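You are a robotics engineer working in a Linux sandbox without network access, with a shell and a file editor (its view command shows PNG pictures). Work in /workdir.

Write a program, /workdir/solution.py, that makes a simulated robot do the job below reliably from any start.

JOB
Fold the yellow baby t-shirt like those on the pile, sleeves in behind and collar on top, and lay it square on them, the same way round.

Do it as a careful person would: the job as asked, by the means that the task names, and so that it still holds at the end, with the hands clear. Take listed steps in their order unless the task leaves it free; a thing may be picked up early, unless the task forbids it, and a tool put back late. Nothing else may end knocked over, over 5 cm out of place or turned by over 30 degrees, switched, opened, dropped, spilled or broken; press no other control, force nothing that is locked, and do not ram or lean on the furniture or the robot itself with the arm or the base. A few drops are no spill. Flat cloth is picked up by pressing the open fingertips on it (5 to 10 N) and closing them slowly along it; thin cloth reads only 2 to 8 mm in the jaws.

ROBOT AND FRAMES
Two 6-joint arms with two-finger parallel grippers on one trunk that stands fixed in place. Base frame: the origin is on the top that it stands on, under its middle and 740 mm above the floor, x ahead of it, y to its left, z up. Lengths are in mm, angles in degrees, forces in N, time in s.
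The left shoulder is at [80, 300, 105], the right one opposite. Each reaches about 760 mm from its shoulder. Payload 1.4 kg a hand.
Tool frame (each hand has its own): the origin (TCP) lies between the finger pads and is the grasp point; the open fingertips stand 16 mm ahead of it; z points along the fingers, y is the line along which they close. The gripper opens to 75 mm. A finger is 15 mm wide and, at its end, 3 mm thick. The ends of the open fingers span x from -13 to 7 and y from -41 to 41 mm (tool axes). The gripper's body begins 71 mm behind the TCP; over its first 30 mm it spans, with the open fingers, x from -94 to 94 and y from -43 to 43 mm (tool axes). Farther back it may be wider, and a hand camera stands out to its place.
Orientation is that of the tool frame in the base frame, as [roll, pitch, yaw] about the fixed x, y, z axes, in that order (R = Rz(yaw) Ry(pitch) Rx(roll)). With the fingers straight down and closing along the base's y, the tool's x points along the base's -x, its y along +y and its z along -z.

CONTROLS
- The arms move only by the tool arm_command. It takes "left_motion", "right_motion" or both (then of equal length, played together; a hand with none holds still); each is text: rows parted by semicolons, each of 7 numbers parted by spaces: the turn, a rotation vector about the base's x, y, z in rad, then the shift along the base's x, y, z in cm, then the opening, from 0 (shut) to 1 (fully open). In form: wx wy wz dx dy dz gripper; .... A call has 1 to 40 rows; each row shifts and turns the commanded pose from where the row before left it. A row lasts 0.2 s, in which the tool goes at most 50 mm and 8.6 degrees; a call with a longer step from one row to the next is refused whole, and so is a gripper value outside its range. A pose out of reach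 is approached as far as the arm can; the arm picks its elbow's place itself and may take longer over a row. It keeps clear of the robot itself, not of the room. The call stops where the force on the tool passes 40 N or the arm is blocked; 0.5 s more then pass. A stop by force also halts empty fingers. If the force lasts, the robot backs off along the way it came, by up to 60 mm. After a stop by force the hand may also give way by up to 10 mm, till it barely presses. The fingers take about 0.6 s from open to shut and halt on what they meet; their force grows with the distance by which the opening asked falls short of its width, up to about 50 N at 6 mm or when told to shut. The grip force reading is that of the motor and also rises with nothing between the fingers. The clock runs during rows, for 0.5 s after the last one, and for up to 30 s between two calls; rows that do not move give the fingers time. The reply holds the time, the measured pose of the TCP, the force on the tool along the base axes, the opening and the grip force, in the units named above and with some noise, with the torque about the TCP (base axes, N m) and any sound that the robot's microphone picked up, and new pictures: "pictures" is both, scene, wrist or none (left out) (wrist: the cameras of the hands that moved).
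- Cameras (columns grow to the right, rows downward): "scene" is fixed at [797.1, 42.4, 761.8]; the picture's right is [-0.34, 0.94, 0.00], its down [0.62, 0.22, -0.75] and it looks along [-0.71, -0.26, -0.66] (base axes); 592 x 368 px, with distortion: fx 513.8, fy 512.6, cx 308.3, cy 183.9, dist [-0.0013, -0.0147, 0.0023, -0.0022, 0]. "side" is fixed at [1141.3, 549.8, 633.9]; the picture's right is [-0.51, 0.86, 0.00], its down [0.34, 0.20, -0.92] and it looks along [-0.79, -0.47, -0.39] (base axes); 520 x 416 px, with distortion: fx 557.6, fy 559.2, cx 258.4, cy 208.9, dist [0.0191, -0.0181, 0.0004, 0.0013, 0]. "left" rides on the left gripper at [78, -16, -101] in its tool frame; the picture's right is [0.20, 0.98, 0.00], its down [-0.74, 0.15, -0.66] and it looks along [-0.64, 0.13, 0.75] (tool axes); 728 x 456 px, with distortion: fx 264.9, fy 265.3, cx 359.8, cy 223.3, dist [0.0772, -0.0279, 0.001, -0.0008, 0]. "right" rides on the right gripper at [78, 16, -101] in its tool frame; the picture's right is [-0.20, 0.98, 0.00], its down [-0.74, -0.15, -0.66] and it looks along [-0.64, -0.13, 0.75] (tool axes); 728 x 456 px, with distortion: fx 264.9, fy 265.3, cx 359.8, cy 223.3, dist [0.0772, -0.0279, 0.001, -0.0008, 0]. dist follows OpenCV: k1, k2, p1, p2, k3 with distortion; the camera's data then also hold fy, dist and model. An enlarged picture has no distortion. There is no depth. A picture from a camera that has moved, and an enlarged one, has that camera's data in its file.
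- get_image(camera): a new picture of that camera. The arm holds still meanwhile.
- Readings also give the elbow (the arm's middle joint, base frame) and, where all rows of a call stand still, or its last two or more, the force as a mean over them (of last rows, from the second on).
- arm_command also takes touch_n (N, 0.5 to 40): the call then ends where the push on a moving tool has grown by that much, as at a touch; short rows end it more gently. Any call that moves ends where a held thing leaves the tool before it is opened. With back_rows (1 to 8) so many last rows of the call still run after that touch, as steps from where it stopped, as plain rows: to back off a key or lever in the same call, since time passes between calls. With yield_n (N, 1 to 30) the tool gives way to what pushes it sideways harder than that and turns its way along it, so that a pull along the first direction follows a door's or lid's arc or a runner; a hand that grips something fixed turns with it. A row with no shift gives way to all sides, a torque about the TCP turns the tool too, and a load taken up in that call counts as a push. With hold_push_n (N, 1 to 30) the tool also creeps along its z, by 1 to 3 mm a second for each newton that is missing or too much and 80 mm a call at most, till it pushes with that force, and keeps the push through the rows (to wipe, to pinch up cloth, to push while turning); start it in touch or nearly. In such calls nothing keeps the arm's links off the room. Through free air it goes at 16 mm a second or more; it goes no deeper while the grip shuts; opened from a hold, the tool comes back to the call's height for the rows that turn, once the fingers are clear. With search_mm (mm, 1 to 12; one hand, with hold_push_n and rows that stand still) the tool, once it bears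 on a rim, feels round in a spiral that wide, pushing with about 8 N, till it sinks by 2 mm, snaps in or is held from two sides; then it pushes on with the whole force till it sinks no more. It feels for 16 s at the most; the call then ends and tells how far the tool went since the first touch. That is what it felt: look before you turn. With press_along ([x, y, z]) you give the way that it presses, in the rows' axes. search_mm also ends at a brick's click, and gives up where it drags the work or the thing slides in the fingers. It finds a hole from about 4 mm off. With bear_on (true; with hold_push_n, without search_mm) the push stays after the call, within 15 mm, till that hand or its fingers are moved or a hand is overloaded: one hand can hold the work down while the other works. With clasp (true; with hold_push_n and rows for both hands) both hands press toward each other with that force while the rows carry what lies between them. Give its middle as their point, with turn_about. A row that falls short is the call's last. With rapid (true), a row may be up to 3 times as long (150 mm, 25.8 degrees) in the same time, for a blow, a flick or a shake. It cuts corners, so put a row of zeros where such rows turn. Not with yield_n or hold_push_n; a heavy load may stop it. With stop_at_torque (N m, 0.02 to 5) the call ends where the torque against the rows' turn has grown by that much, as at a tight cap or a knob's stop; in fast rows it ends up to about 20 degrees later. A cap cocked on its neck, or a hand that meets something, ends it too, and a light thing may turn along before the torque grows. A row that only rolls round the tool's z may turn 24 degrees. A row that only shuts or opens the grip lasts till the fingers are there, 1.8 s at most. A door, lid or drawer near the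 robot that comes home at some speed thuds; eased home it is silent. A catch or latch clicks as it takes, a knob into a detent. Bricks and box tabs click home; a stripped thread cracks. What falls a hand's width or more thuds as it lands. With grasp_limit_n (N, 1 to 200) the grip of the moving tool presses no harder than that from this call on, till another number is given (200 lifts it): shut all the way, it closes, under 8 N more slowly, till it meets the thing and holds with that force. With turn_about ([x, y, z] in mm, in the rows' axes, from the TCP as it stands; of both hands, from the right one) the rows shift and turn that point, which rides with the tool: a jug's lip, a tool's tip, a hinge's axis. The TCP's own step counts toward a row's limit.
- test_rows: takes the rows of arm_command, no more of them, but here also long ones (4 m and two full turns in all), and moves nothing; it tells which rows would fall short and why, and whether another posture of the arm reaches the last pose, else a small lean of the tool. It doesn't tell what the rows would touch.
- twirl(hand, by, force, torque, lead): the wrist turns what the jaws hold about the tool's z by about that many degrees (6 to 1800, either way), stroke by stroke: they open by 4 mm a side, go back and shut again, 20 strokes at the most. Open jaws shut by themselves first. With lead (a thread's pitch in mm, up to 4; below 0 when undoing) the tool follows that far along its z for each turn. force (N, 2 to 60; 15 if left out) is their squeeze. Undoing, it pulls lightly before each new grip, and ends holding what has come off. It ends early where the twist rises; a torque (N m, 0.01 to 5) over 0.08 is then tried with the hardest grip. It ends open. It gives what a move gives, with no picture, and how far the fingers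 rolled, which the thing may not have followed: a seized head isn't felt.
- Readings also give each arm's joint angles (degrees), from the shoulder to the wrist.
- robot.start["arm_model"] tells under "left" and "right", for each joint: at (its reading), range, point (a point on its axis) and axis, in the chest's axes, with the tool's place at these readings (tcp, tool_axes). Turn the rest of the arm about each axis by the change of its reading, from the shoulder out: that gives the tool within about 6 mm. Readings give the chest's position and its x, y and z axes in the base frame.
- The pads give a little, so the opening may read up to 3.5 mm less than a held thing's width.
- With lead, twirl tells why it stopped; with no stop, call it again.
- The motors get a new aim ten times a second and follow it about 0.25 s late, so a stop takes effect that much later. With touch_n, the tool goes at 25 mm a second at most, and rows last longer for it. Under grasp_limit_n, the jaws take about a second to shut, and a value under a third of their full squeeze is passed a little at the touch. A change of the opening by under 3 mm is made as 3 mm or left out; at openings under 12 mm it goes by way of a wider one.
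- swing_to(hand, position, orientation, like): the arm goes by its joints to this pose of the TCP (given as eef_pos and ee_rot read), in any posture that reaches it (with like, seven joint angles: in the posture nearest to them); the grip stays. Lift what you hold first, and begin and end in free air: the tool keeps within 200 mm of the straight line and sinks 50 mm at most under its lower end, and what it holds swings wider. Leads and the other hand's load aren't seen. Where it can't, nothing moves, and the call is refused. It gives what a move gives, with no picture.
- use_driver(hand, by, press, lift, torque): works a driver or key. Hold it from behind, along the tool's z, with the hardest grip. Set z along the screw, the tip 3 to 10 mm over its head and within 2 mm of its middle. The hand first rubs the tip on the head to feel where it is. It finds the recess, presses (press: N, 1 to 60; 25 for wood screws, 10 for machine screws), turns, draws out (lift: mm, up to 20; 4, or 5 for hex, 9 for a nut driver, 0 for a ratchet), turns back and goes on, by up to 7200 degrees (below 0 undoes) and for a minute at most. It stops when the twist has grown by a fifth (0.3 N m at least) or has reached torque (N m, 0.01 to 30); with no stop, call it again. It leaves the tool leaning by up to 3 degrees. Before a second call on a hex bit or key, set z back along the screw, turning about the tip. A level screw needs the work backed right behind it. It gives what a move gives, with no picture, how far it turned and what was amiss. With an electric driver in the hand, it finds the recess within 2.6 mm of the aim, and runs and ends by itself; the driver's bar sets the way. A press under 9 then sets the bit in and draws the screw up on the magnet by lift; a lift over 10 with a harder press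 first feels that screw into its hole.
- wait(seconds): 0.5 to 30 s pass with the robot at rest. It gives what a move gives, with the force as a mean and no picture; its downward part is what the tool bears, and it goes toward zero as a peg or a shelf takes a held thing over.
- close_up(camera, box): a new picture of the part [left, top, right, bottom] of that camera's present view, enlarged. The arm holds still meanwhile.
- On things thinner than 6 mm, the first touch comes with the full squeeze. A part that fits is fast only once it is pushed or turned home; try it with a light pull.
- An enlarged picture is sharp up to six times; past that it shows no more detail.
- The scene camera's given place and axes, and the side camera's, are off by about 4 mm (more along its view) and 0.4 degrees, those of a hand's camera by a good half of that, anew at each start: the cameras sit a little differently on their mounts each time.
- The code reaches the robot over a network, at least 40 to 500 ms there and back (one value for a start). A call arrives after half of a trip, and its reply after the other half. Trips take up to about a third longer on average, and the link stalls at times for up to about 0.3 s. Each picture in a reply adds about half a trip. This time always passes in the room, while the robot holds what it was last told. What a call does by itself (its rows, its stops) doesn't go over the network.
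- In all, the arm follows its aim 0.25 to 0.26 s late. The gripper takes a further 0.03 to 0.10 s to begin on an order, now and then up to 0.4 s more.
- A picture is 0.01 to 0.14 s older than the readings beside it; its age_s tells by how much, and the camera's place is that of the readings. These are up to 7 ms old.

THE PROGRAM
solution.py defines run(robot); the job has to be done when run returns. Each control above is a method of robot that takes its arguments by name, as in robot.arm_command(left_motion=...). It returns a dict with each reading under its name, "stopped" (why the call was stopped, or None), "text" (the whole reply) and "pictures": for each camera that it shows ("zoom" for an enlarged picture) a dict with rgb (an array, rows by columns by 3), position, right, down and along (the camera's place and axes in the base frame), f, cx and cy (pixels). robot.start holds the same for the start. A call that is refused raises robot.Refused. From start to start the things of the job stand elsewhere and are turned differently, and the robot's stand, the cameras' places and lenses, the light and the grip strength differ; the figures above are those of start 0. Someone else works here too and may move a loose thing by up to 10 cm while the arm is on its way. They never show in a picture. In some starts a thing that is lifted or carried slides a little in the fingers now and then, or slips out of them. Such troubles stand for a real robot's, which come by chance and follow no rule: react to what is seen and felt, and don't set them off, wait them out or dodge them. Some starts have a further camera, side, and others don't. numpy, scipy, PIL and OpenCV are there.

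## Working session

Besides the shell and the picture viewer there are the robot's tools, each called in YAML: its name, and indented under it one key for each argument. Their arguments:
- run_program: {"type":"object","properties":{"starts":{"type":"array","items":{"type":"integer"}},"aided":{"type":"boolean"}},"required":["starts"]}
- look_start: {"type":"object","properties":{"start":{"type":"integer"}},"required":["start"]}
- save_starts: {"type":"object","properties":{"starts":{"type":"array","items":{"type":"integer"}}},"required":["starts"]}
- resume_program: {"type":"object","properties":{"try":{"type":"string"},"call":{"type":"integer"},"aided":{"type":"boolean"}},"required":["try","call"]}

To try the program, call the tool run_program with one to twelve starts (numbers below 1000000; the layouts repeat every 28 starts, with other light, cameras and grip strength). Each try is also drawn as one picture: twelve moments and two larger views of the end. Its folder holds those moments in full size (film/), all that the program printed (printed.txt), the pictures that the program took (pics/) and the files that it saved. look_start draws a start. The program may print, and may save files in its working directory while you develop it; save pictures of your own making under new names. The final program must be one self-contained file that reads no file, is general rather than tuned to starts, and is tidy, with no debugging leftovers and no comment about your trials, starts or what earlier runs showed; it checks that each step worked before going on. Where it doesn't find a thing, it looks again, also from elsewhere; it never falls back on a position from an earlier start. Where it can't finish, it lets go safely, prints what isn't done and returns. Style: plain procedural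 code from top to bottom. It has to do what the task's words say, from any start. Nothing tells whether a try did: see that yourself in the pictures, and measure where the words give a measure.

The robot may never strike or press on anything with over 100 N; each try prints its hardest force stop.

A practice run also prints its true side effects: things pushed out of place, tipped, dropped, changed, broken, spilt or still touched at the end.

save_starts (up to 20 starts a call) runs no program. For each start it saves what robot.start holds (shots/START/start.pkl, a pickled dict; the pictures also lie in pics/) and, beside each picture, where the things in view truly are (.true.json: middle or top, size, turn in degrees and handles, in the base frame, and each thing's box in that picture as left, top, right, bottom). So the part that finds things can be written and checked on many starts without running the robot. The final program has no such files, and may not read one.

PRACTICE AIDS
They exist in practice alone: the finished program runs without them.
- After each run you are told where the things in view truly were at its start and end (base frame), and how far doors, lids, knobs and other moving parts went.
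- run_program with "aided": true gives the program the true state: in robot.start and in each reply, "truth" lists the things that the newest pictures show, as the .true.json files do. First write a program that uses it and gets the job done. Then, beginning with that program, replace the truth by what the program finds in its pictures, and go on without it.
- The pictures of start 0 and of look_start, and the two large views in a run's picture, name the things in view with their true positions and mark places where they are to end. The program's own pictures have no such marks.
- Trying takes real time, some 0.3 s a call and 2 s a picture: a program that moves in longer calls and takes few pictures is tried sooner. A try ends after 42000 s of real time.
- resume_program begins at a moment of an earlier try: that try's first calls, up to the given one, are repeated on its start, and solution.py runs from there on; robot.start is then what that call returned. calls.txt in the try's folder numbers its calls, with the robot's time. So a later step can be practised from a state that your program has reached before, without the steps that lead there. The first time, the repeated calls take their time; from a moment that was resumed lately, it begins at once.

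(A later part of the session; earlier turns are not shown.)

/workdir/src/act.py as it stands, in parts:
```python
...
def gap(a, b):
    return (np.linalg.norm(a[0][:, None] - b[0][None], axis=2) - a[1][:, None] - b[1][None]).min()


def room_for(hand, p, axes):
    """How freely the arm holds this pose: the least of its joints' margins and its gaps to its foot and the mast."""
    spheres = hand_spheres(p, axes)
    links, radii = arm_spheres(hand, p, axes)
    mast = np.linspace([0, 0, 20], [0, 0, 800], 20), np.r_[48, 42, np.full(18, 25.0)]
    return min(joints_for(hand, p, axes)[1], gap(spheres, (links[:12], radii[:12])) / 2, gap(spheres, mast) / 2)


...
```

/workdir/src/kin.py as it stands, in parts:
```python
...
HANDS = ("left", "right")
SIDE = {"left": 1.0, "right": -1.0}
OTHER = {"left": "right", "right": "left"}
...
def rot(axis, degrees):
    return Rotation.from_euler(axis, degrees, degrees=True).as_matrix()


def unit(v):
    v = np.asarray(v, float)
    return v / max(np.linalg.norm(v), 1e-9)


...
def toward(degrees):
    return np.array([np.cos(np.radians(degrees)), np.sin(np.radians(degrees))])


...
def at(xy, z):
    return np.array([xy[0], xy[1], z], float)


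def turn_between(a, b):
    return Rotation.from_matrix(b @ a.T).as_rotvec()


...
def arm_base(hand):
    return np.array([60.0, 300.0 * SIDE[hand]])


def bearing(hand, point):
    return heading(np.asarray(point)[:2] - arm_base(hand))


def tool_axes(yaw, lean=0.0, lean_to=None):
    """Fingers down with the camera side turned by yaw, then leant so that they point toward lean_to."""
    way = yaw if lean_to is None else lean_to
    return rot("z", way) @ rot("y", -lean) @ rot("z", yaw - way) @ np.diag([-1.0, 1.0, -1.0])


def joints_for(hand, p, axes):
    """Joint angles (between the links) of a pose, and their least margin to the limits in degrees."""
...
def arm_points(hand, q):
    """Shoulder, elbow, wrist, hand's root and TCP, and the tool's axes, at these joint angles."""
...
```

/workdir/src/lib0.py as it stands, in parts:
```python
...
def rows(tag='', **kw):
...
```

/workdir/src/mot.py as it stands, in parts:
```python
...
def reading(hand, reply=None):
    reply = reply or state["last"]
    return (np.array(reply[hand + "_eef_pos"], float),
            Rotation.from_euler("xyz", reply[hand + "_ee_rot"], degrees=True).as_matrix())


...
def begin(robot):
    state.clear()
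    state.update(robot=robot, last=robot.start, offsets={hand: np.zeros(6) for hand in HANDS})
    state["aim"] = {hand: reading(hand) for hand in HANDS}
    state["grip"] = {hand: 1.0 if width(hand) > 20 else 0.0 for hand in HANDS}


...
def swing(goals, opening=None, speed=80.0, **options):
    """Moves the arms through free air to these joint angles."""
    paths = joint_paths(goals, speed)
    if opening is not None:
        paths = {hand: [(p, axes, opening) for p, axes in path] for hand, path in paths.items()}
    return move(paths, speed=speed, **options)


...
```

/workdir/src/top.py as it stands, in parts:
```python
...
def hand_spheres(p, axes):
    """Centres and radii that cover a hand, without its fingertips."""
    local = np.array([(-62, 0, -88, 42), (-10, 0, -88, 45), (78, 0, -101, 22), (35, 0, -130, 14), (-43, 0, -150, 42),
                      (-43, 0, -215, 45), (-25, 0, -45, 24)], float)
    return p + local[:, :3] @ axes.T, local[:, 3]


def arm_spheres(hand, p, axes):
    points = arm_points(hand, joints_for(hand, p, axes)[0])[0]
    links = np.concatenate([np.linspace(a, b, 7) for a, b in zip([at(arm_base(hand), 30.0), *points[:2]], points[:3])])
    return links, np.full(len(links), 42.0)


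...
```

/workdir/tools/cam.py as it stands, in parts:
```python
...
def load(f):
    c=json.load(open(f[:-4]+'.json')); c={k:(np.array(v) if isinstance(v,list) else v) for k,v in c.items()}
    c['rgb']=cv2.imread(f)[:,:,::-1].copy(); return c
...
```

```bash
cd /workdir; cat > src/e5.py <<'E'

def run(robot):
    begin(robot)
    rng = np.random.default_rng(int(abs(robot.start['pictures']['scene']['position']).sum() * 10))
    home = {h: np.array([15.0 * -SIDE[h], -10, 80, 85, 0, 0]) for h in HANDS}
    swing(home, 0.5, rest=2)
    data = []
    def probe(kind, paths):
        text = {}
        for h, path in paths.items():
            p, a = reading(h); rows = []
            for q, b in path:
                rows.append(' '.join('%.4f' % v for v in [*turn_between(a, b), *((q - p) / 10), 0.5])); p, a = q, b
            text[h + '_motion'] = '; '.join(rows)
        try: r = robot.test_rows(**text)['text']
        except robot.Refused as e: r = 'REFUSED %s' % e
        data.append((kind, paths, {h: reading(h) for h in HANDS}, r))
    def lead(h, p, a):
        q1 = joints_for(h, p, a)[0]
        return [(pts[-1], ax) for pts, ax in (arm_points(h, q) for q in np.linspace(home[h], q1, 5)[1:])]
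    def some_axes(h, p, lo, hi):
        b = bearing(h, p)
        return rot('z', b) @ rot('x', rng.normal(0, 10)) @ rot('z', -b) @ tool_axes(b + rng.uniform(-112, 112), rng.uniform(lo, hi), b)
    t0 = time.time()
    while len(data) < 700 and time.time() - t0 < 400:
        kind = ('own', 'pair', 'pair', 'mast')[len(data) % 4]
        if kind == 'own':
            h = HANDS[rng.integers(2)]; way = toward(-SIDE[h] * rng.uniform(-20, 85)); z = rng.uniform(15, 130)
            a = some_axes(h, arm_base(h) + way, -30, 25)
            ps = [at(arm_base(h) + way * r, z) for r in np.arange(290, 50, -8.0)]
            ps = [p for p in ps if joints_for(h, p, a)[1] > 0]
            if len(ps) < 8: continue
            probe(kind, {h: lead(h, ps[0], a) + [(p, a) for p in ps[1:]]})
        elif kind == 'mast':
            h = HANDS[rng.integers(2)]; way = toward(rng.uniform(-60, 60)); z = rng.uniform(15, 200)
            a = some_axes(h, way * 100, -20, 30)
            ps = [at(way * r, z) for r in np.arange(260, 20, -8.0)]
            if min(joints_for(h, p, a)[1] for p in ps[:20]) < 0 or room_for(h, ps[0], a) < 10: continue
            probe(kind, {h: lead(h, ps[0], a) + [(p, a) for p in ps[1:]]})
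        else:
            c = np.array([rng.uniform(150, 420), rng.uniform(-200, 200), rng.uniform(20, 200)]); way = at(toward(90 + rng.normal(0, 40)), rng.normal(0, 0.1))
            A = {h: some_axes(h, c + SIDE[h] * way * 80, -10, 45) for h in HANDS}
            ds = np.arange(330, 20, -10.0)
            P = {h: [c + SIDE[h] * way * d / 2 for d in ds] for h in HANDS}
            ok = [i for i in range(len(ds)) if all(room_for(h, P[h][i], A[h]) > 3 and P[h][i][2] > 10 for h in HANDS)]
            if len(ok) < 22 or ok[-1] - ok[0] != len(ok) - 1 or ok[0] > 5: continue
            probe(kind, {h: lead(h, P[h][ok[0]], A[h]) + [(P[h][i], A[h]) for i in ok[1:]] for h in HANDS})
    pickle.dump(data, open('probe.pkl', 'wb'))
    print(len(data), time.time() - t0)
E
cat src/kin.py src/mot.py src/vis.py src/top.py src/act.py src/dbg.py src/e5.py > solution.py
```

```text
(no output)
```

run_program:
  starts: [0,1]
  aided: true

```text
start 0: the program ran to its end; ended at 171 s after 394 calls; force stops 0; side effects: none; picture: runs/009_start0/film.png
truly, at the start (base frame, mm): baby t-shirt middle [244.0, -260.0, 28.0], its own corners (two of the hem, then the upper outer ends) [[265.0, -237.0, 1.0], [231.0, -218.0, 1.0], [189.0, -289.0, 1.0], [299.0, -176.0, 24.0]], the middle of its top edge [310.0, -307.0, 8.0], 25% lying open; folded baby t-shirt middle [265.0, 149.0, 30.0], turned 90.0 degrees; folded baby t-shirt middle [269.0, 146.0, 10.0], turned 87.0 degrees
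truly, at the end (base frame, mm): baby t-shirt middle [244.0, -260.0, 28.0], its own corners (two of the hem, then the upper outer ends) [[265.0, -237.0, 1.0], [231.0, -218.0, 1.0], [189.0, -289.0, 1.0], [299.0, -176.0, 24.0]], the middle of its top edge [310.0, -307.0, 8.0], 25% lying open; folded baby t-shirt middle [265.0, 149.0, 30.0], turned 90.0 degrees; folded baby t-shirt middle [269.0, 146.0, 10.0], turned 87.0 degrees
393 400.2512512207031

start 1: the program ran to its end; ended at 174 s after 333 calls; force stops 0; side effects: none; picture: runs/009_start1/film.png
truly, at the start (base frame, mm): baby t-shirt middle [275.0, -188.0, 28.0], its own corners (two of the hem, then the upper outer ends) [[289.0, -161.0, 1.0], [252.0, -150.0, 1.0], [228.0, -229.0, 1.0], [308.0, -94.0, 24.0]], the middle of its top edge [350.0, -219.0, 8.0], 25% lying open; folded baby t-shirt middle [275.0, 183.0, 30.0], turned 97.0 degrees; folded baby t-shirt middle [278.0, 181.0, 10.0], turned 94.0 degrees
truly, at the end (base frame, mm): baby t-shirt middle [275.0, -188.0, 28.0], its own corners (two of the hem, then the upper outer ends) [[289.0, -161.0, 1.0], [252.0, -150.0, 1.0], [228.0, -229.0, 1.0], [308.0, -94.0, 24.0]], the middle of its top edge [350.0, -219.0, 8.0], 25% lying open; folded baby t-shirt middle [275.0, 183.0, 30.0], turned 97.0 degrees; folded baby t-shirt middle [278.0, 181.0, 10.0], turned 94.0 degrees
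332 400.77259850502014
```

```bash
cd /workdir; python3 - <<'E'
import pickle
D=pickle.load(open('runs/009_start0/probe.pkl','rb'))
for d in D[:10]: print(d[0],len(next(iter(d[1].values()))),d[3][:700],'\n')
E
```

```text
own 32 right hand would fall short: row 30, 31, 32 (row 30: the arm would meet the robot's body; short by 10.0 mm and 0.0 degrees; no clear posture reaches the last pose from here) 

pair 34 right hand would fall short: row 31 (row 31: the arm would meet the other arm; short by 4.0 mm and 0.0 degrees; another posture of the arm reaches the last pose) 

pair 29 every row is in reach 

mast 33 right hand would fall short: row 27, 28, 29, 30, 31, 32, 33 (row 27: the arm would meet the robot's body; short by 8.0 mm and 0.0 degrees; no clear posture reaches the last pose from here; it does with the tool turned by [15.0, -1.0, 2.0] degrees about the base axes) 

own 29 left hand would fall short: row 26, 27, 28, 29 (row 26: the arm would meet the robot's body; short by 7.0 mm and 0.0 degrees; no clear posture reaches the last pose from here; it does with the tool turned by [-9.0, 27.0, 10.0] degrees about the base axes) 

pair 34 every row is in reach 

pair 34 every row is in reach 

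mast 33 right hand would fall short: row 29, 30, 31, 32, 33 (row 29: the arm would meet the robot's body; short by 5.0 mm and 0.0 degrees; no clear posture reaches the last pose from here) 

own 33 right hand would fall short: row 28, 29, 30, 31, 32, 33 (row 28: the arm would meet the robot's body; short by 8.0 mm and 0.0 degrees; no clear posture reaches the last pose from here) 

pair 28 every row is in reach 
```

```bash
cd /workdir; cat > /tmp/a.py <<'E'
import re,pickle,numpy as np
G={}
exec(''.join(open('/workdir/src/%s.py'%n).read() for n in ('kin','mot','vis','top','act')),G); globals().update(G)
np.set_printoptions(precision=1,suppress=True,linewidth=200)
D=sum([pickle.load(open(f'/workdir/runs/009_start{s}/probe.pkl','rb')) for s in (0,1)],[])
from collections import Counter
C=Counter(); out=[]
mast = np.linspace([0, 0, 20], [0, 0, 800], 40), np.r_[48, 42, np.full(38, 25.0)]
for kind,paths,cur,txt in D:
    for h,path in paths.items():
        m=re.search(h+r' hand would fall short: row (\d+)[^(]*\(row \d+: ([^;]*); short by ([\d.]+) mm',txt)
        C[kind,m and m.group(2)]+=1
        if m and 'body' in m.group(2) and int(m.group(1))>5 and kind!='pair':
            i=int(m.group(1))-1; p,a=path[i]; p=p+unit(path[i-1][0]-p)*float(m.group(3))
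            S=hand_spheres(p,a); A=arm_spheres(h,p,a); q=joints_for(h,p,a)[0]
            out.append((kind,h,p,a,q,gap(S,(A[0][:12],A[1][:12])),gap(S,mast),gap(A,mast)))
print(C)
pickle.dump(out,open('/tmp/own.pkl','wb'))
for o in [o for o in out if o[0]=='own'][:25]: print(o[1],'r %.0f z %.0f'%(np.linalg.norm(o[2][:2]-arm_base(o[1])),o[2][2]),o[4],'pitch %.0f gap %.0f'%(o[4][1:4].sum(),o[5]))
for o in [o for o in out if o[0]=='mast'][:20]: print(o[1],o[2],o[4],'pitch %.0f gap %.0f %.0f'%(o[4][1:4].sum(),o[6],o[7]))
print(np.percentile([o[5] for o in out if o[0]=='own'],[0,10,50,90,100]),np.percentile([min(o[6:]) for o in out if o[0]=='mast'],[0,10,50,90,100]))
E
python3 /tmp/a.py | cut -c1-450
```

```text
Counter({('pair', None): 639, ('mast', "the arm would meet the robot's body"): 157, ('own', "the arm would meet the robot's body"): 156, ('pair', 'the arm would meet the other arm'): 84, ('own', None): 26, ('mast', None): 13, ('mast', 'the arm would meet the other arm'): 11, ('pair', "the arm would meet the robot's body"): 1})
right r 92 z 98 [  2.2 -32.  120.   95.3   4.  -47.7] pitch 183 gap 28
left r 121 z 38 [  -2.7  -39.9  135.7   83.3   20.8 -109.1] pitch 179 gap 9
right r 106 z 34 [-20.7 -26.3 134.7  75.8  13.1  29.4] pitch 184 gap 4
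right r 92 z 68 [ 55.  -20.3 125.8  91.7  -6.5 -50.8] pitch 197 gap 17
right r 81 z 100 [ 25.9 -39.9 122.1  93.1   6.2   6.3] pitch 175 gap -22
right r 80 z 86 [ 70.6 -30.8 122.8  92.1  -0.9  18.4] pitch 184 gap -10
left r 83 z 61 [ 27.4 -30.3 128.1  86.1  -0.  -23.5] pitch 184 gap -7
right r 82 z 71 [ 60.  -41.1 129.   88.9 -17.4  36.7] pitch 177 gap -10
right r 123 z 22 [-45.4 -25.3 142.9  70.6  24.9  48.3] pitch 188 gap 3
right r 123 z 15 [ -7.3 -43.3 142.7  72.   -3.9  83.1] pitch 171 gap 4
left r 137 z 50 [-57.6 -11.6 121.6  81.5  -4.3 -49.7] pitch 192 gap 53
right r 237 z 17 [ 81.8  22.7  94.1  80.9   1.7 -24. ] pitch 198 gap 97
left r 163 z 29 [-47.1 -14.3 125.1  66.5  -0.5  21.3] pitch 177 gap 17
left r 85 z 113 [ 20.3 -30.2 117.1  97.8  -7.2 -15.4] pitch 185 gap 4
left r 102 z 26 [ -1.7 -28.1 134.   81.6  10.3 -83.2] pitch 187 gap 9
right r 126 z 85 [103.6 -34.6 125.   82.7 -25.7  31.1] pitch 173 gap -11
left r 94 z 116 [-69.  -31.8 115.3  98.9   8.2 -49.8] pitch 182 gap 37
right r 106 z 67 [  28.8  -34.1  126.8   93.6    9.  -100.9] pitch 186 gap 20
left r 88 z 115 [-53.2 -52.1 121.6  92.2  -2.7 -19.2] pitch 162 gap -2
left r 127 z 17 [  8.4 -43.8 144.   69.1  -7.  -66.6] pitch 169 gap 2
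right r 133 z 28 [ 39.3  -4.1 121.   76.3   7.8 -22.7] pitch 193 gap 14
left r 73 z 31 [ 17.3 -24.5 133.5  80.1   2.8 -23.7] pitch 189 gap -16
right r 104 z 27 [ 28.4 -12.  128.7  85.1  -1.6  84.4] pitch 202 gap 28
right r 105 z 19 [  7.1 -20.3 138.1  76.2  12.9  59.4] pitch 194 gap 5
left r 172 z 18 [-18.4 -10.2 124.7  62.8  -0.2   2.2] pitch 177 gap 6
right [ 74.3 -39.1 120.1] [ 81.5 -11.1 101.8  79.3  -6.   85. ] pitch 170 gap 5 56
right [ 63.8 -12.6  19.9] [ 76.4   2.5 115.1  57.6   7.7  97.7] pitch 175 gap -37 64
right [ 90.6 -87.5  40.7] [ 88.4   3.  108.1  76.3   3.3 -54.1] pitch 187 gap -6 7
left [54.6 16.4 71.3] [-85.7  -4.2 107.4  58.3  -6.3 -11.4] pitch 161 gap 4 29
right [ 46.8 -46.5 136.1] [ 95.7 -16.2 102.8  70.5  -1.  -12.6] pitch 157 gap -27 44
right [63.8 12.5 62.9] [78.6  7.4 98.3 71.1  5.4 86.4] pitch 177 gap -28 52
right [121.5 118.9  23.2] [79.1 20.  93.3 39.5 -2.8 39.4] pitch 153 gap 9 50
right [42.7 -4.8 92. ] [ 90.9   1.4  96.   82.7  -8.4 117.6] pitch 180 gap -30 -6
right [ 72.5 -59.8  82.5] [102.5 -17.9 118.5  58.6 -16.4 -24.7] pitch 159 gap -17 53
left [73.2 34.7 87.1] [-88.4  -9.2 107.6  64.2  -5.8  32.5] pitch 163 gap -15 32
right [ 49.9  10.7 151.8] [102.   14.7  69.7  94.  -25.1  24.6] pitch 178 gap -50 -56
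left [ 58.   -2.2 145.6] [-93.4  -1.9  87.8  77.2  -3.8  39.6] pitch 163 gap -36 -9
left [ 53.7  50.9 119.2] [-82.4  -8.4  99.7  85.2   1.1 -87.4] pitch 177 gap 10 47
right [ 43.2 -43.   74.5] [81.1 10.1 94.2 84.1  7.7 53.5] pitch 188 gap 1 40
right [ 77.4  37.4 136.6] [84.   1.9 86.9 71.6 -5.3 51.9] pitch 160 gap -14 25
left [ 47.9  10.2 114.9] [-96.4  10.6  81.3  85.9  11.6 -18.8] pitch 178 gap -44 -36
right [128.8   7.6  27.4] [ 70.8  -7.6 126.7  31.9  -1.7  75.4] pitch 151 gap -3 99
right [55.1 10.1 90.5] [90.6 14.8 81.4 81.1 -4.7 20.9] pitch 177 gap -16 -10
right [ 67.6 -32.5 167.6] [104.9  -9.7  93.4  81.7 -15.5 -50.1] pitch 165 gap -35 15
right [125.5  49.8  16.8] [76.5 18.1 94.3 55.9 -4.1 45.6] pitch 168 gap 1 63
[-23.5  -7.5  11.6  30.5 161.3] [-68.  -43.9 -15.8  11.1 164.7]
```

```bash
cd /workdir; python3 - <<'E'
s=open('src/e5.py').read()
i=s.index("    t0 = time.time()")
s=s[:i]+'''    t0 = time.time()
    while time.time() - t0 < 200:
        still = HANDS[rng.integers(2)]; h = OTHER[still]
        c = np.array([rng.uniform(160, 420), SIDE[still] * rng.uniform(-100, 150), rng.uniform(125, 175)]); a = some_axes(still, c, -10, 45)
        if room_for(still, c, a) < 8 or hand_spheres(c, a)[0][:, 2].min() < 140: continue
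        swing({still: joints_for(still, c, a)[0], h: home[h] * [-1, 1, 1, 1, 1, 1]}, 0.5, rest=1)
        home[h] = home[h] * [-1, 1, 1, 1, 1, 1]
        c = reading(still)[0]; n = 0
        for k in range(200):
            way = at(toward(90 * SIDE[h] + rng.normal(0, 45)), rng.normal(0, 0.15)); a = some_axes(h, c + way * 150, -10, 45)
            side = rng.normal(0, 20, 3)
            ps = [c + side + way * d for d in np.arange(300, 0, -10.0)]
            ok = [i for i, p in enumerate(ps) if room_for(h, p, a) > 3 and p[2] > 10]
            if len(ok) < 20 or ok[-1] - ok[0] != len(ok) - 1 or ok[0] > 6: continue
            probe('pair', {h: lead(h, ps[ok[0]], a) + [(ps[i], a) for i in ok[1:]]}); n += 1
            if n == 14: break
        home[h] = home[h] * [-1, 1, 1, 1, 1, 1]
        swing({k: home[k] * [-1, 1, 1, 1, 1, 1] for k in HANDS}, 0.5)
    pickle.dump(data, open('probe.pkl', 'wb'))
    print(len(data), time.time() - t0)
'''
s=s.replace("np.linalg.norm","np.linalg.norm").replace("    swing(home, 0.5, rest=2)\n","    swing({k: home[k] * [-1, 1, 1, 1, 1, 1] for k in HANDS}, 0.5)\n")
open('src/e6.py','w').write(s)
E
cat src/kin.py src/mot.py src/vis.py src/top.py src/act.py src/dbg.py src/e6.py > solution.py
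```

```text
(no output)
```

run_program:
  starts: [0,1,3,9]
  aided: true

```text
start 0: the program ran to its end; ended at 105 s after 145 calls; force stops 0; side effects: none; picture: runs/010_start0/film.png
truly, at the start (base frame, mm): baby t-shirt middle [244.0, -260.0, 28.0], its own corners (two of the hem, then the upper outer ends) [[265.0, -237.0, 1.0], [231.0, -218.0, 1.0], [189.0, -289.0, 1.0], [299.0, -176.0, 24.0]], the middle of its top edge [310.0, -307.0, 8.0], 25% lying open; folded baby t-shirt middle [265.0, 149.0, 30.0], turned 90.0 degrees; folded baby t-shirt middle [269.0, 146.0, 10.0], turned 87.0 degrees
truly, at the end (base frame, mm): baby t-shirt middle [244.0, -260.0, 28.0], its own corners (two of the hem, then the upper outer ends) [[265.0, -237.0, 1.0], [231.0, -218.0, 1.0], [189.0, -289.0, 1.0], [299.0, -176.0, 24.0]], the middle of its top edge [310.0, -307.0, 8.0], 25% lying open; folded baby t-shirt middle [265.0, 149.0, 30.0], turned 90.0 degrees; folded baby t-shirt middle [269.0, 146.0, 10.0], turned 87.0 degrees
126 221.64660358428955

start 1: the program ran to its end; ended at 110 s after 145 calls; force stops 0; side effects: none; picture: runs/010_start1/film.png
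truly, at the start (base frame, mm): baby t-shirt middle [275.0, -188.0, 28.0], its own corners (two of the hem, then the upper outer ends) [[289.0, -161.0, 1.0], [252.0, -150.0, 1.0], [228.0, -229.0, 1.0], [308.0, -94.0, 24.0]], the middle of its top edge [350.0, -219.0, 8.0], 25% lying open; folded baby t-shirt middle [275.0, 183.0, 30.0], turned 97.0 degrees; folded baby t-shirt middle [278.0, 181.0, 10.0], turned 94.0 degrees
truly, at the end (base frame, mm): baby t-shirt middle [275.0, -188.0, 28.0], its own corners (two of the hem, then the upper outer ends) [[289.0, -161.0, 1.0], [252.0, -150.0, 1.0], [228.0, -229.0, 1.0], [308.0, -94.0, 24.0]], the middle of its top edge [350.0, -219.0, 8.0], 25% lying open; folded baby t-shirt middle [275.0, 183.0, 30.0], turned 97.0 degrees; folded baby t-shirt middle [278.0, 181.0, 10.0], turned 94.0 degrees; shallow wash basket middle [52.0, -625.0, 28.0], turned 103.0 degrees
126 225.31376123428345

start 3: the program ran to its end; ended at 85 s after 161 calls; force stops 0; side effects: none; picture: runs/010_start3/film.png
truly, at the start (base frame, mm): baby t-shirt middle [311.0, -202.0, 28.0], its own corners (two of the hem, then the upper outer ends) [[334.0, -182.0, 1.0], [304.0, -158.0, 1.0], [252.0, -223.0, 1.0], [377.0, -127.0, 24.0]], the middle of its top edge [369.0, -258.0, 8.0], 25% lying open; folded baby t-shirt middle [320.0, 184.0, 30.0], turned 92.0 degrees; folded baby t-shirt middle [323.0, 181.0, 10.0], turned 89.0 degrees
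truly, at the end (base frame, mm): baby t-shirt middle [311.0, -202.0, 28.0], its own corners (two of the hem, then the upper outer ends) [[334.0, -182.0, 1.0], [304.0, -158.0, 1.0], [252.0, -223.0, 1.0], [377.0, -127.0, 24.0]], the middle of its top edge [369.0, -258.0, 8.0], 25% lying open; folded baby t-shirt middle [320.0, 184.0, 30.0], turned 92.0 degrees; folded baby t-shirt middle [323.0, 181.0, 10.0], turned 89.0 degrees; shallow wash basket middle [30.0, -602.0, 28.0], turned 99.0 degrees
140 201.64356660842896

start 9: the program ran to its end; ended at 83 s after 241 calls; force stops 0; side effects: none; picture: runs/010_start9/film.png
truly, at the start (base frame, mm): baby t-shirt middle [275.0, -191.0, 28.0], its own corners (two of the hem, then the upper outer ends) [[300.0, -172.0, 1.0], [271.0, -147.0, 1.0], [216.0, -209.0, 1.0], [345.0, -119.0, 24.0]], the middle of its top edge [332.0, -249.0, 8.0], 25% lying open; folded baby t-shirt middle [288.0, 192.0, 30.0], turned 90.0 degrees; folded baby t-shirt middle [292.0, 189.0, 10.0], turned 87.0 degrees
truly, at the end (base frame, mm): baby t-shirt middle [275.0, -191.0, 28.0], its own corners (two of the hem, then the upper outer ends) [[300.0, -172.0, 1.0], [271.0, -147.0, 1.0], [216.0, -209.0, 1.0], [345.0, -119.0, 24.0]], the middle of its top edge [332.0, -249.0, 8.0], 25% lying open; folded baby t-shirt middle [288.0, 192.0, 30.0], turned 90.0 degrees; folded baby t-shirt middle [292.0, 189.0, 10.0], turned 87.0 degrees
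210 205.36716389656067
```

```bash
cd /workdir; cat > tools/fitcol.py <<'E'
import re,pickle,numpy as np
G={}
exec(''.join(open('/workdir/src/%s.py'%n).read() for n in ('kin',)),G); globals().update(G)
np.set_printoptions(precision=0,suppress=True,linewidth=200)
D=sum([pickle.load(open(f'/workdir/runs/009_start{s}/probe.pkl','rb')) for s in (0,1)],[])
D=[d for d in D if d[0]!='pair']+sum([pickle.load(open(f'/workdir/runs/010_start{s}/probe.pkl','rb')) for s in (0,1,3,9)],[])
S=[]  # (kind, onboundary, hand, p, a, op, oa)
for kind,paths,cur,txt in D:
    (h,path),=paths.items(); o=cur[OTHER[h]]
    m=re.search(r'would fall short: row (\d+)[^(]*\(row \d+: ([^;]*); short by ([\d.]+) mm',txt)
    if m:
        i=int(m.group(1))-1
        if i<5 or 'meet' not in m.group(2): continue
        p,a=path[i]; p=p+unit(path[i-1][0]-p)*float(m.group(3))
        k='body' if 'body' in m.group(2) else 'other'
        S.append((k,1,h,p,a,*o))
    elif 'every row' in txt: S.append(('any',0,h,*path[-1],*o))
def pack(hs,ps,As):
    pts=np.array([arm_points(h,joints_for(h,p,a)[0])[0] for h,p,a in zip(hs,ps,As)])
    base=np.array([at(arm_base(h),0) for h in hs])
    return pts,np.array(As),np.array([SIDE[h] for h in hs]),base
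A=pack([s[2] for s in S],[s[3] for s in S],[s[4] for s in S]); B=pack([OTHER[s[2]] for s in S],[s[5] for s in S],[s[6] for s in S])
K=np.array([s[0] for s in S]); on=np.array([s[1] for s in S])>0
H0=np.array([(-62,0,-88,40),(-10,0,-88,40),(78,-16,-101,25),(35,-8,-130,14),(-43,0,-150,40),(-43,0,-215,42),(-20,0,-45,28),(-3,0,-5,22)],float)
R0=np.array([45,42,40,40,40,25,45.])  # base, upper, fore, wrist, -, mast, foot
def spheres(X,H,R):
    pts,ax,side,base=X
    loc=H[None,:,:3]*np.stack([np.ones_like(side),side,np.ones_like(side)],1)[:,None]
    hand=pts[:,4,None]+np.einsum('nij,nkj->nki',ax,loc)
    lin=lambda a,b,n:a[:,None]+(b-a)[:,None]*np.linspace(0,1,n)[None,:,None]
    col=lin(base+[0,0,20],pts[:,0],3); up=lin(pts[:,0],pts[:,1],8); fore=lin(pts[:,1],pts[:,2],8); wr=lin(pts[:,2],pts[:,3],2)
    return (hand,H[:,3]),(np.concatenate([col,up],1),np.r_[[R[0]]*3,[R[1]]*8]),(np.concatenate([fore,wr],1),np.r_[[R[2]]*8,[R[3]]*2])
def gp(a,b): return (np.linalg.norm(a[0][:,:,None]-b[0][:,None],axis=3)-a[1][:,None]-b[1][None]).min((1,2))
cat=lambda *s:(np.concatenate([x[0] for x in s],1),np.concatenate([x[1] for x in s]))
def gaps(v):
    H=v[:H0.size].reshape(-1,4); R=v[H0.size:]
    a=spheres(A,H,R); b=spheres(B,H,R)
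    mast=(np.tile(np.linspace([0,0,20],[0,0,620],25),(len(S),1,1)),np.r_[R[6],R[6],R[4],np.full(22,R[5])])
    return np.minimum(gp(a[0],a[1]),gp(cat(a[0],a[2]),mast)),gp(cat(a[0],a[2]),cat(*b))
v0=np.r_[H0.ravel(),R0]
def res(v):
    body,other=gaps(v)
    r=np.where(on,np.where(K=='body',body,other),0)
    return np.r_[np.where(r>0,1.5*r,r),np.minimum(0,np.minimum(body,other)[~on]),0.25*(v-v0)]
f=least_squares(res,v0,loss='soft_l1',f_scale=6,max_nfev=30); v=f.x
print(v[:H0.size].reshape(-1,4),v[H0.size:])
for vv in (v0,v):
    body,other=gaps(vv)
    print('body',(K=='body').sum(),np.percentile(body[K=='body'],[0,5,25,50,75,95,99,100]),'other',(K=='other').sum(),np.percentile(other[K=='other'],[0,5,25,50,75,95,99,100]))
for i in np.argsort(-np.where(K=='body',body,np.where(K=='other',other,-99)))[:12]: print(K[i],round(body[i]),round(other[i]),S[i][2],S[i][3],joints_for(S[i][2],S[i][3],S[i][4])[0],S[i][5])
E
time python3 tools/fitcol.py
```

```text
[[ -75.    5. -156.   51.]
 [   0.   -9.  -45.    8.]
 [  83.  -18. -102.   -7.]
 [  29.    9. -137.   11.]
 [ -45.  -20. -139.   49.]
 [  12.  -36. -281.   45.]
 [ -35.    4.  -61.   31.]
 [ -21.   11.   16.    7.]] [ 45.  69.  46.  59.  66. -23.  45.]
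body 309 [-62. -42. -16.  -4.   7.  21.  49.  62.] other 411 [-59. -38. -16.  -0.  21.  43.  57.  71.]
body 309 [-31. -15.  -7.  -2.   3.  22.  37.  44.] other 411 [-45. -22. -11.  -2.   6.  25.  43.  51.]
other 161 51 right [244.   4.  88.] [48. 16. 82. 78.  8. 82.] [318.  82. 126.]
other 147 49 left [312.  85. 170.] [-23. -14. 105.  59. -21. -88.] [220. -67. 138.]
other 154 46 left [358.  99. 198.] [-27.   6.  69.  87.  -1. -78.] [220.  -6. 145.]
body 44 254 left [ 89. 165.  54.] [-71.  -9. 118.  89. -19.  78.] [ 322. -229.  213.]
other 152 44 right [301. -64. 209.] [31. -6. 84. 80. 13. 93.] [167.  51. 150.]
other 94 43 right [352. -22. 103.] [ 52.  16.  81.  69.  -5. -89.] [377. 103. 133.]
other 81 43 left [154. -12. 101.] [-69.  14.  80.  82.   3. -50.] [ 164. -143.  139.]
other 159 41 right [371. -48. 197.] [25. 16. 62. 86. 19. 77.] [175.  22. 176.]
other 50 41 right [ 152. -111.   74.] [ 57.  -2. 106.  79.  14. -23.] [236.  28. 146.]
body 41 275 right [  81. -169.   59.] [ 69. -16. 121.  83.  -1.  43.] [324. 229. 212.]
other 94 41 left [146.  82. 138.] [-52. -24. 110.  70. -16. -31.] [220. -67. 138.]
other 69 40 left [328.   5.  86.] [-65.  13.  98.  45.  31.  72.] [ 164. -143.  139.]
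real	0m36.507s
user	0m32.163s
sys	0m7.005s
```

```bash
cd /workdir; cat > /tmp/fit2.py <<'E'
exec(open('/workdir/tools/fitcol.py').read().split("H0=np.array")[0])
import sys
# every sphere: position = origin + M @ local ; groups: hand, wrist, fore, upper, column, mast
def frames(X):
    pts,ax,side,base=X; n=len(side); F={}
    mir=np.stack([np.ones(n),side,np.ones(n)],1)[:,None,:]
    F['hand']=(pts[:,4],ax*mir)
    d=pts[:,0]-base; d[:,2]=0; d/=np.linalg.norm(d,axis=1,keepdims=True); y=np.cross([0,0,1.],d)
    def link(a,b):
        z=b-a; z/=np.linalg.norm(z,axis=1,keepdims=True); return a,np.stack([np.cross(y,z),y*0,z],2)
    F['wrist']=link(pts[:,2],pts[:,3]); F['fore']=link(pts[:,1],pts[:,2]); F['upper']=link(pts[:,0],pts[:,1])
    F['col']=(base,np.stack([d,y*0,np.tile([0,0,1.],(n,1))],2)); F['mast']=(base*0,np.tile(np.diag([1.,0,1]),(n,1,1)))
    return F
FA,FB=frames(A),frames(B)
def init(rng):
    L=[('hand',s) for s in [(-10,0,-10,20),(-25,25,-55,25),(-25,-25,-55,25),(-62,25,-90,35),(-62,-25,-90,35),(-10,25,-90,30),(-10,-25,-90,30),(78,-16,-101,15),(-43,0,-140,45),(-43,0,-190,45),(-43,0,-230,40)]]
    L+=[('wrist',(0,0,z,45)) for z in (0,73)]+[('fore',(0,0,z,45)) for z in (0,50,100,150,200)]+[('upper',(0,0,z,45)) for z in (0,50,100,150,200)]+[('col',(0,0,z,45)) for z in (15,60)]
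    L+=[('mast',(0,0,z,r)) for z,r in [(20,48),(60,40)]+[(z,22) for z in range(100,520,35)]]
    P=np.array([l[1] for l in L],float); return [l[0] for l in L],P
names,P0=init(None); names=np.array(names); n=len(names)
def mats(F): return np.stack([F[k][0] for k in names],1),np.stack([F[k][1] for k in names],1)
OA,MA=mats(FA); OB,MB=mats(FB)
hand=names=='hand'; mast=names=='mast'; low=(names=='col')|(names=='upper'); outer=hand|(names=='wrist')|(names=='fore')
bodyM=(hand|(names=='wrist'))[:,None]&low[None]|outer[:,None]&mast[None]; otherM=~mast[:,None]&~mast[None]
idx=np.arange(len(S))
def one(P,O2,M2,mask):
    a=OA+np.einsum('nkij,kj->nki',MA,P[:,:3]); b=O2+np.einsum('nkij,kj->nki',M2,P[:,:3])
    I,J=np.nonzero(mask); d=a[:,I]-b[:,J]; dist=np.linalg.norm(d,axis=2); g=dist-P[I,3]-P[J,3]; k=g.argmin(1); i,j=I[k],J[k]
    u=d[idx,k]/dist[idx,k,None]; Jm=np.zeros((len(S),n,4))
    Jm[idx,i,:3]+=np.einsum('ni,nij->nj',u,MA[idx,i]); Jm[idx,j,:3]-=np.einsum('ni,nij->nj',u,M2[idx,j]); Jm[idx,i,3]-=1; Jm[idx,j,3]-=1
    return g[idx,k],Jm.reshape(len(S),-1)
W=np.where(hand[:,None],0.08,0.25)*np.ones((n,4)); W[~hand,2]=1.0; W=W.ravel()
def fit(P):
    for it in range(60):
        gb,Jb=one(P,OA,MA,bodyM); go,Jo=one(P,OB,MB,otherM)
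        useb=np.where(on,(K=='body')|(gb<go-0),gb<go); useb=np.where(on,K=='body',useb)
        g=np.where(useb,gb,go); J=np.where(useb[:,None],Jb,Jo); act=on|(g<0)
        w=act/np.sqrt(np.sqrt(1+(g/5)**2))*np.where(g>0,1.3,1); dv=(P-P0).ravel()
        cost=(w**2*g**2).sum()+((W*dv)**2).sum()
        H=(J*w[:,None]).T@(J*w[:,None])+np.diag(W**2)+np.eye(4*n)*1.5
        P=P-np.linalg.solve(H,J.T@(w**2*g)+W**2*dv).reshape(n,4)*0.7
    return cost,P,gb,go
rng=np.random.default_rng(0); best=None
for t in range(8):
    st=(best[1] if best and t%2 else P0).copy(); st[hand]+=rng.normal(0,12,(hand.sum(),4))*[1,1,1,0.3]
    r=fit(st); print(round(r[0]),end=' ')
    if best is None or r[0]<best[0]: best=r
_,P,gb,go=best; print()
for k,p in zip(names,P): print(k,p)
print('body',np.percentile(gb[K=='body'],[0,5,25,50,75,95,99,100]),'other',np.percentile(go[K=='other'],[0,5,25,50,75,95,99,100]))
E
time python3 /tmp/fit2.py
```

```text
26664 25674 21683 18868 23170 19038 23893 18377 
hand [-14.   7. -11.  11.]
hand [-55.  36. -61.   6.]
hand [-46. -41. -80.   5.]
hand [ -87.   47. -108.    9.]
hand [-92. -35. -70.   8.]
hand [ -9.  29. -68.   8.]
hand [  1. -40. -59.   6.]
hand [  84.  -20. -106.   13.]
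hand [ -44.    2. -151.   36.]
hand [ -49.    1. -194.   36.]
hand [ -41.   16. -248.   30.]
wrist [ 2.  0.  5. 52.]
wrist [-66.   0.  76.  36.]
fore [ 0.  0.  0. 45.]
fore [ 0.  0. 50. 45.]
fore [  0.   0. 100.  45.]
fore [ -5.   0. 150.  32.]
fore [  2.   0. 202.  40.]
upper [22.  0. -3. 44.]
upper [ 0.  0. 47. 47.]
upper [ -6.   0. 100.  46.]
upper [  0.   0. 150.  45.]
upper [  0.   0. 200.  45.]
col [ 0.  0. 15. 45.]
col [ 0.  0. 60. 45.]
mast [21.  0. 23. 62.]
mast [-9.  0. 63. 51.]
mast [-3.  0. 99. 28.]
mast [-23.   0. 141.  30.]
mast [ 24.   0. 169.  17.]
mast [-38.   0. 204.  23.]
mast [-18.   0. 238.   1.]
mast [-15.   0. 273. -18.]
mast [-16.   0. 311. -11.]
mast [  6.   0. 344. -24.]
mast [  5.   0. 381. -21.]
mast [ 57.   0. 414.   1.]
mast [  1.   0. 450.  19.]
mast [  0.   0. 485.  22.]
body [-17. -12.  -4.  -1.   2.  12.  27.  39.] other [-16.  -9.  -4.  -1.   2.   8.  13.  16.]
real	0m18.768s
user	0m35.517s
sys	0m1.323s
```

```bash
cd /workdir; cat > /tmp/b.py <<'E'
import cv2,numpy as np
ims=[cv2.imread(f'/workdir/runs/008_start{s}/{n}.png') for s,n in ((5,'top05_pair'),(9,'top06_end'),(6,'top05_pair'),(2,'top05_pair'))]
out=[]
for im in ims:
    im=cv2.resize(im[40:460,50:510],None,fx=2,fy=2,interpolation=cv2.INTER_CUBIC)
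    for k in range(0,920,100): cv2.line(im,(k,0),(k,8),(255,255,255)); cv2.line(im,(0,k),(8,k),(255,255,255))
    out.append(im)
cv2.imwrite('/workdir/view/m1.png',np.vstack([np.hstack(out[:2]),np.hstack(out[2:])]))
E
python3 /tmp/b.py; grep KEPT runs/008_start{5,9,6,2}/log.txt | grep "KEPT [56]"
```

```text
runs/008_start5/log.txt:KEPT 5 pair area 80909 {'top_z': 30.0, 'own_corners': [[179, -2, 30], [197, -242, 18], [427, -303, 13], [409, 78, 3]], 'lies_open': 0.88, 'neck': [460, -107, -38]}
runs/008_start5/log.txt:KEPT 6 end area 65984 {'top_z': 25.0, 'own_corners': [[389, 14, 2], [419, -226, 2], [198, -343, 15], [190, 55, 5]], 'lies_open': 0.71, 'neck': [248, -140, 6]}
runs/008_start9/log.txt:KEPT 5 pair area 56904 {'top_z': 38.0, 'own_corners': [[375, 14, 2], [418, -225, 10], [214, -268, 11], [153, 38, 19]], 'lies_open': 0.63, 'neck': [215, -59, 23]}
runs/008_start9/log.txt:KEPT 6 end area 74943 {'top_z': 28.0, 'own_corners': [[197, 4, 9], [207, -237, 16], [420, -288, 2], [418, 56, 4]], 'lies_open': 0.82, 'neck': [477, -82, 2]}
runs/008_start6/log.txt:KEPT 5 pair area 72455 {'top_z': 29.0, 'own_corners': [[191, 2, 18], [191, -242, 22], [436, -279, 17], [362, 42, 5]], 'lies_open': 0.83, 'neck': [477, -109, 3]}
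runs/008_start6/log.txt:KEPT 6 end area 69173 {'top_z': 35.0, 'own_corners': [[160, 10, 28], [186, -232, 22], [431, -230, 16], [317, 3, 1]], 'lies_open': 0.78, 'neck': [439, -55, 2]}
runs/008_start2/log.txt:KEPT 5 pair area 78183 {'top_z': 27.0, 'own_corners': [[189, -19, 25], [196, -255, 17], [438, -253, 16], [407, 42, 19]], 'lies_open': 0.87, 'neck': [475, -116, -16]}
runs/008_start2/log.txt:KEPT 6 end area 55563 {'top_z': 87.0, 'own_corners': [[197, -32, 87], [136, -233, 14], [397, -227, 15], [374, 53, 6]], 'lies_open': 0.79, 'neck': [437, -87, 2]}
```

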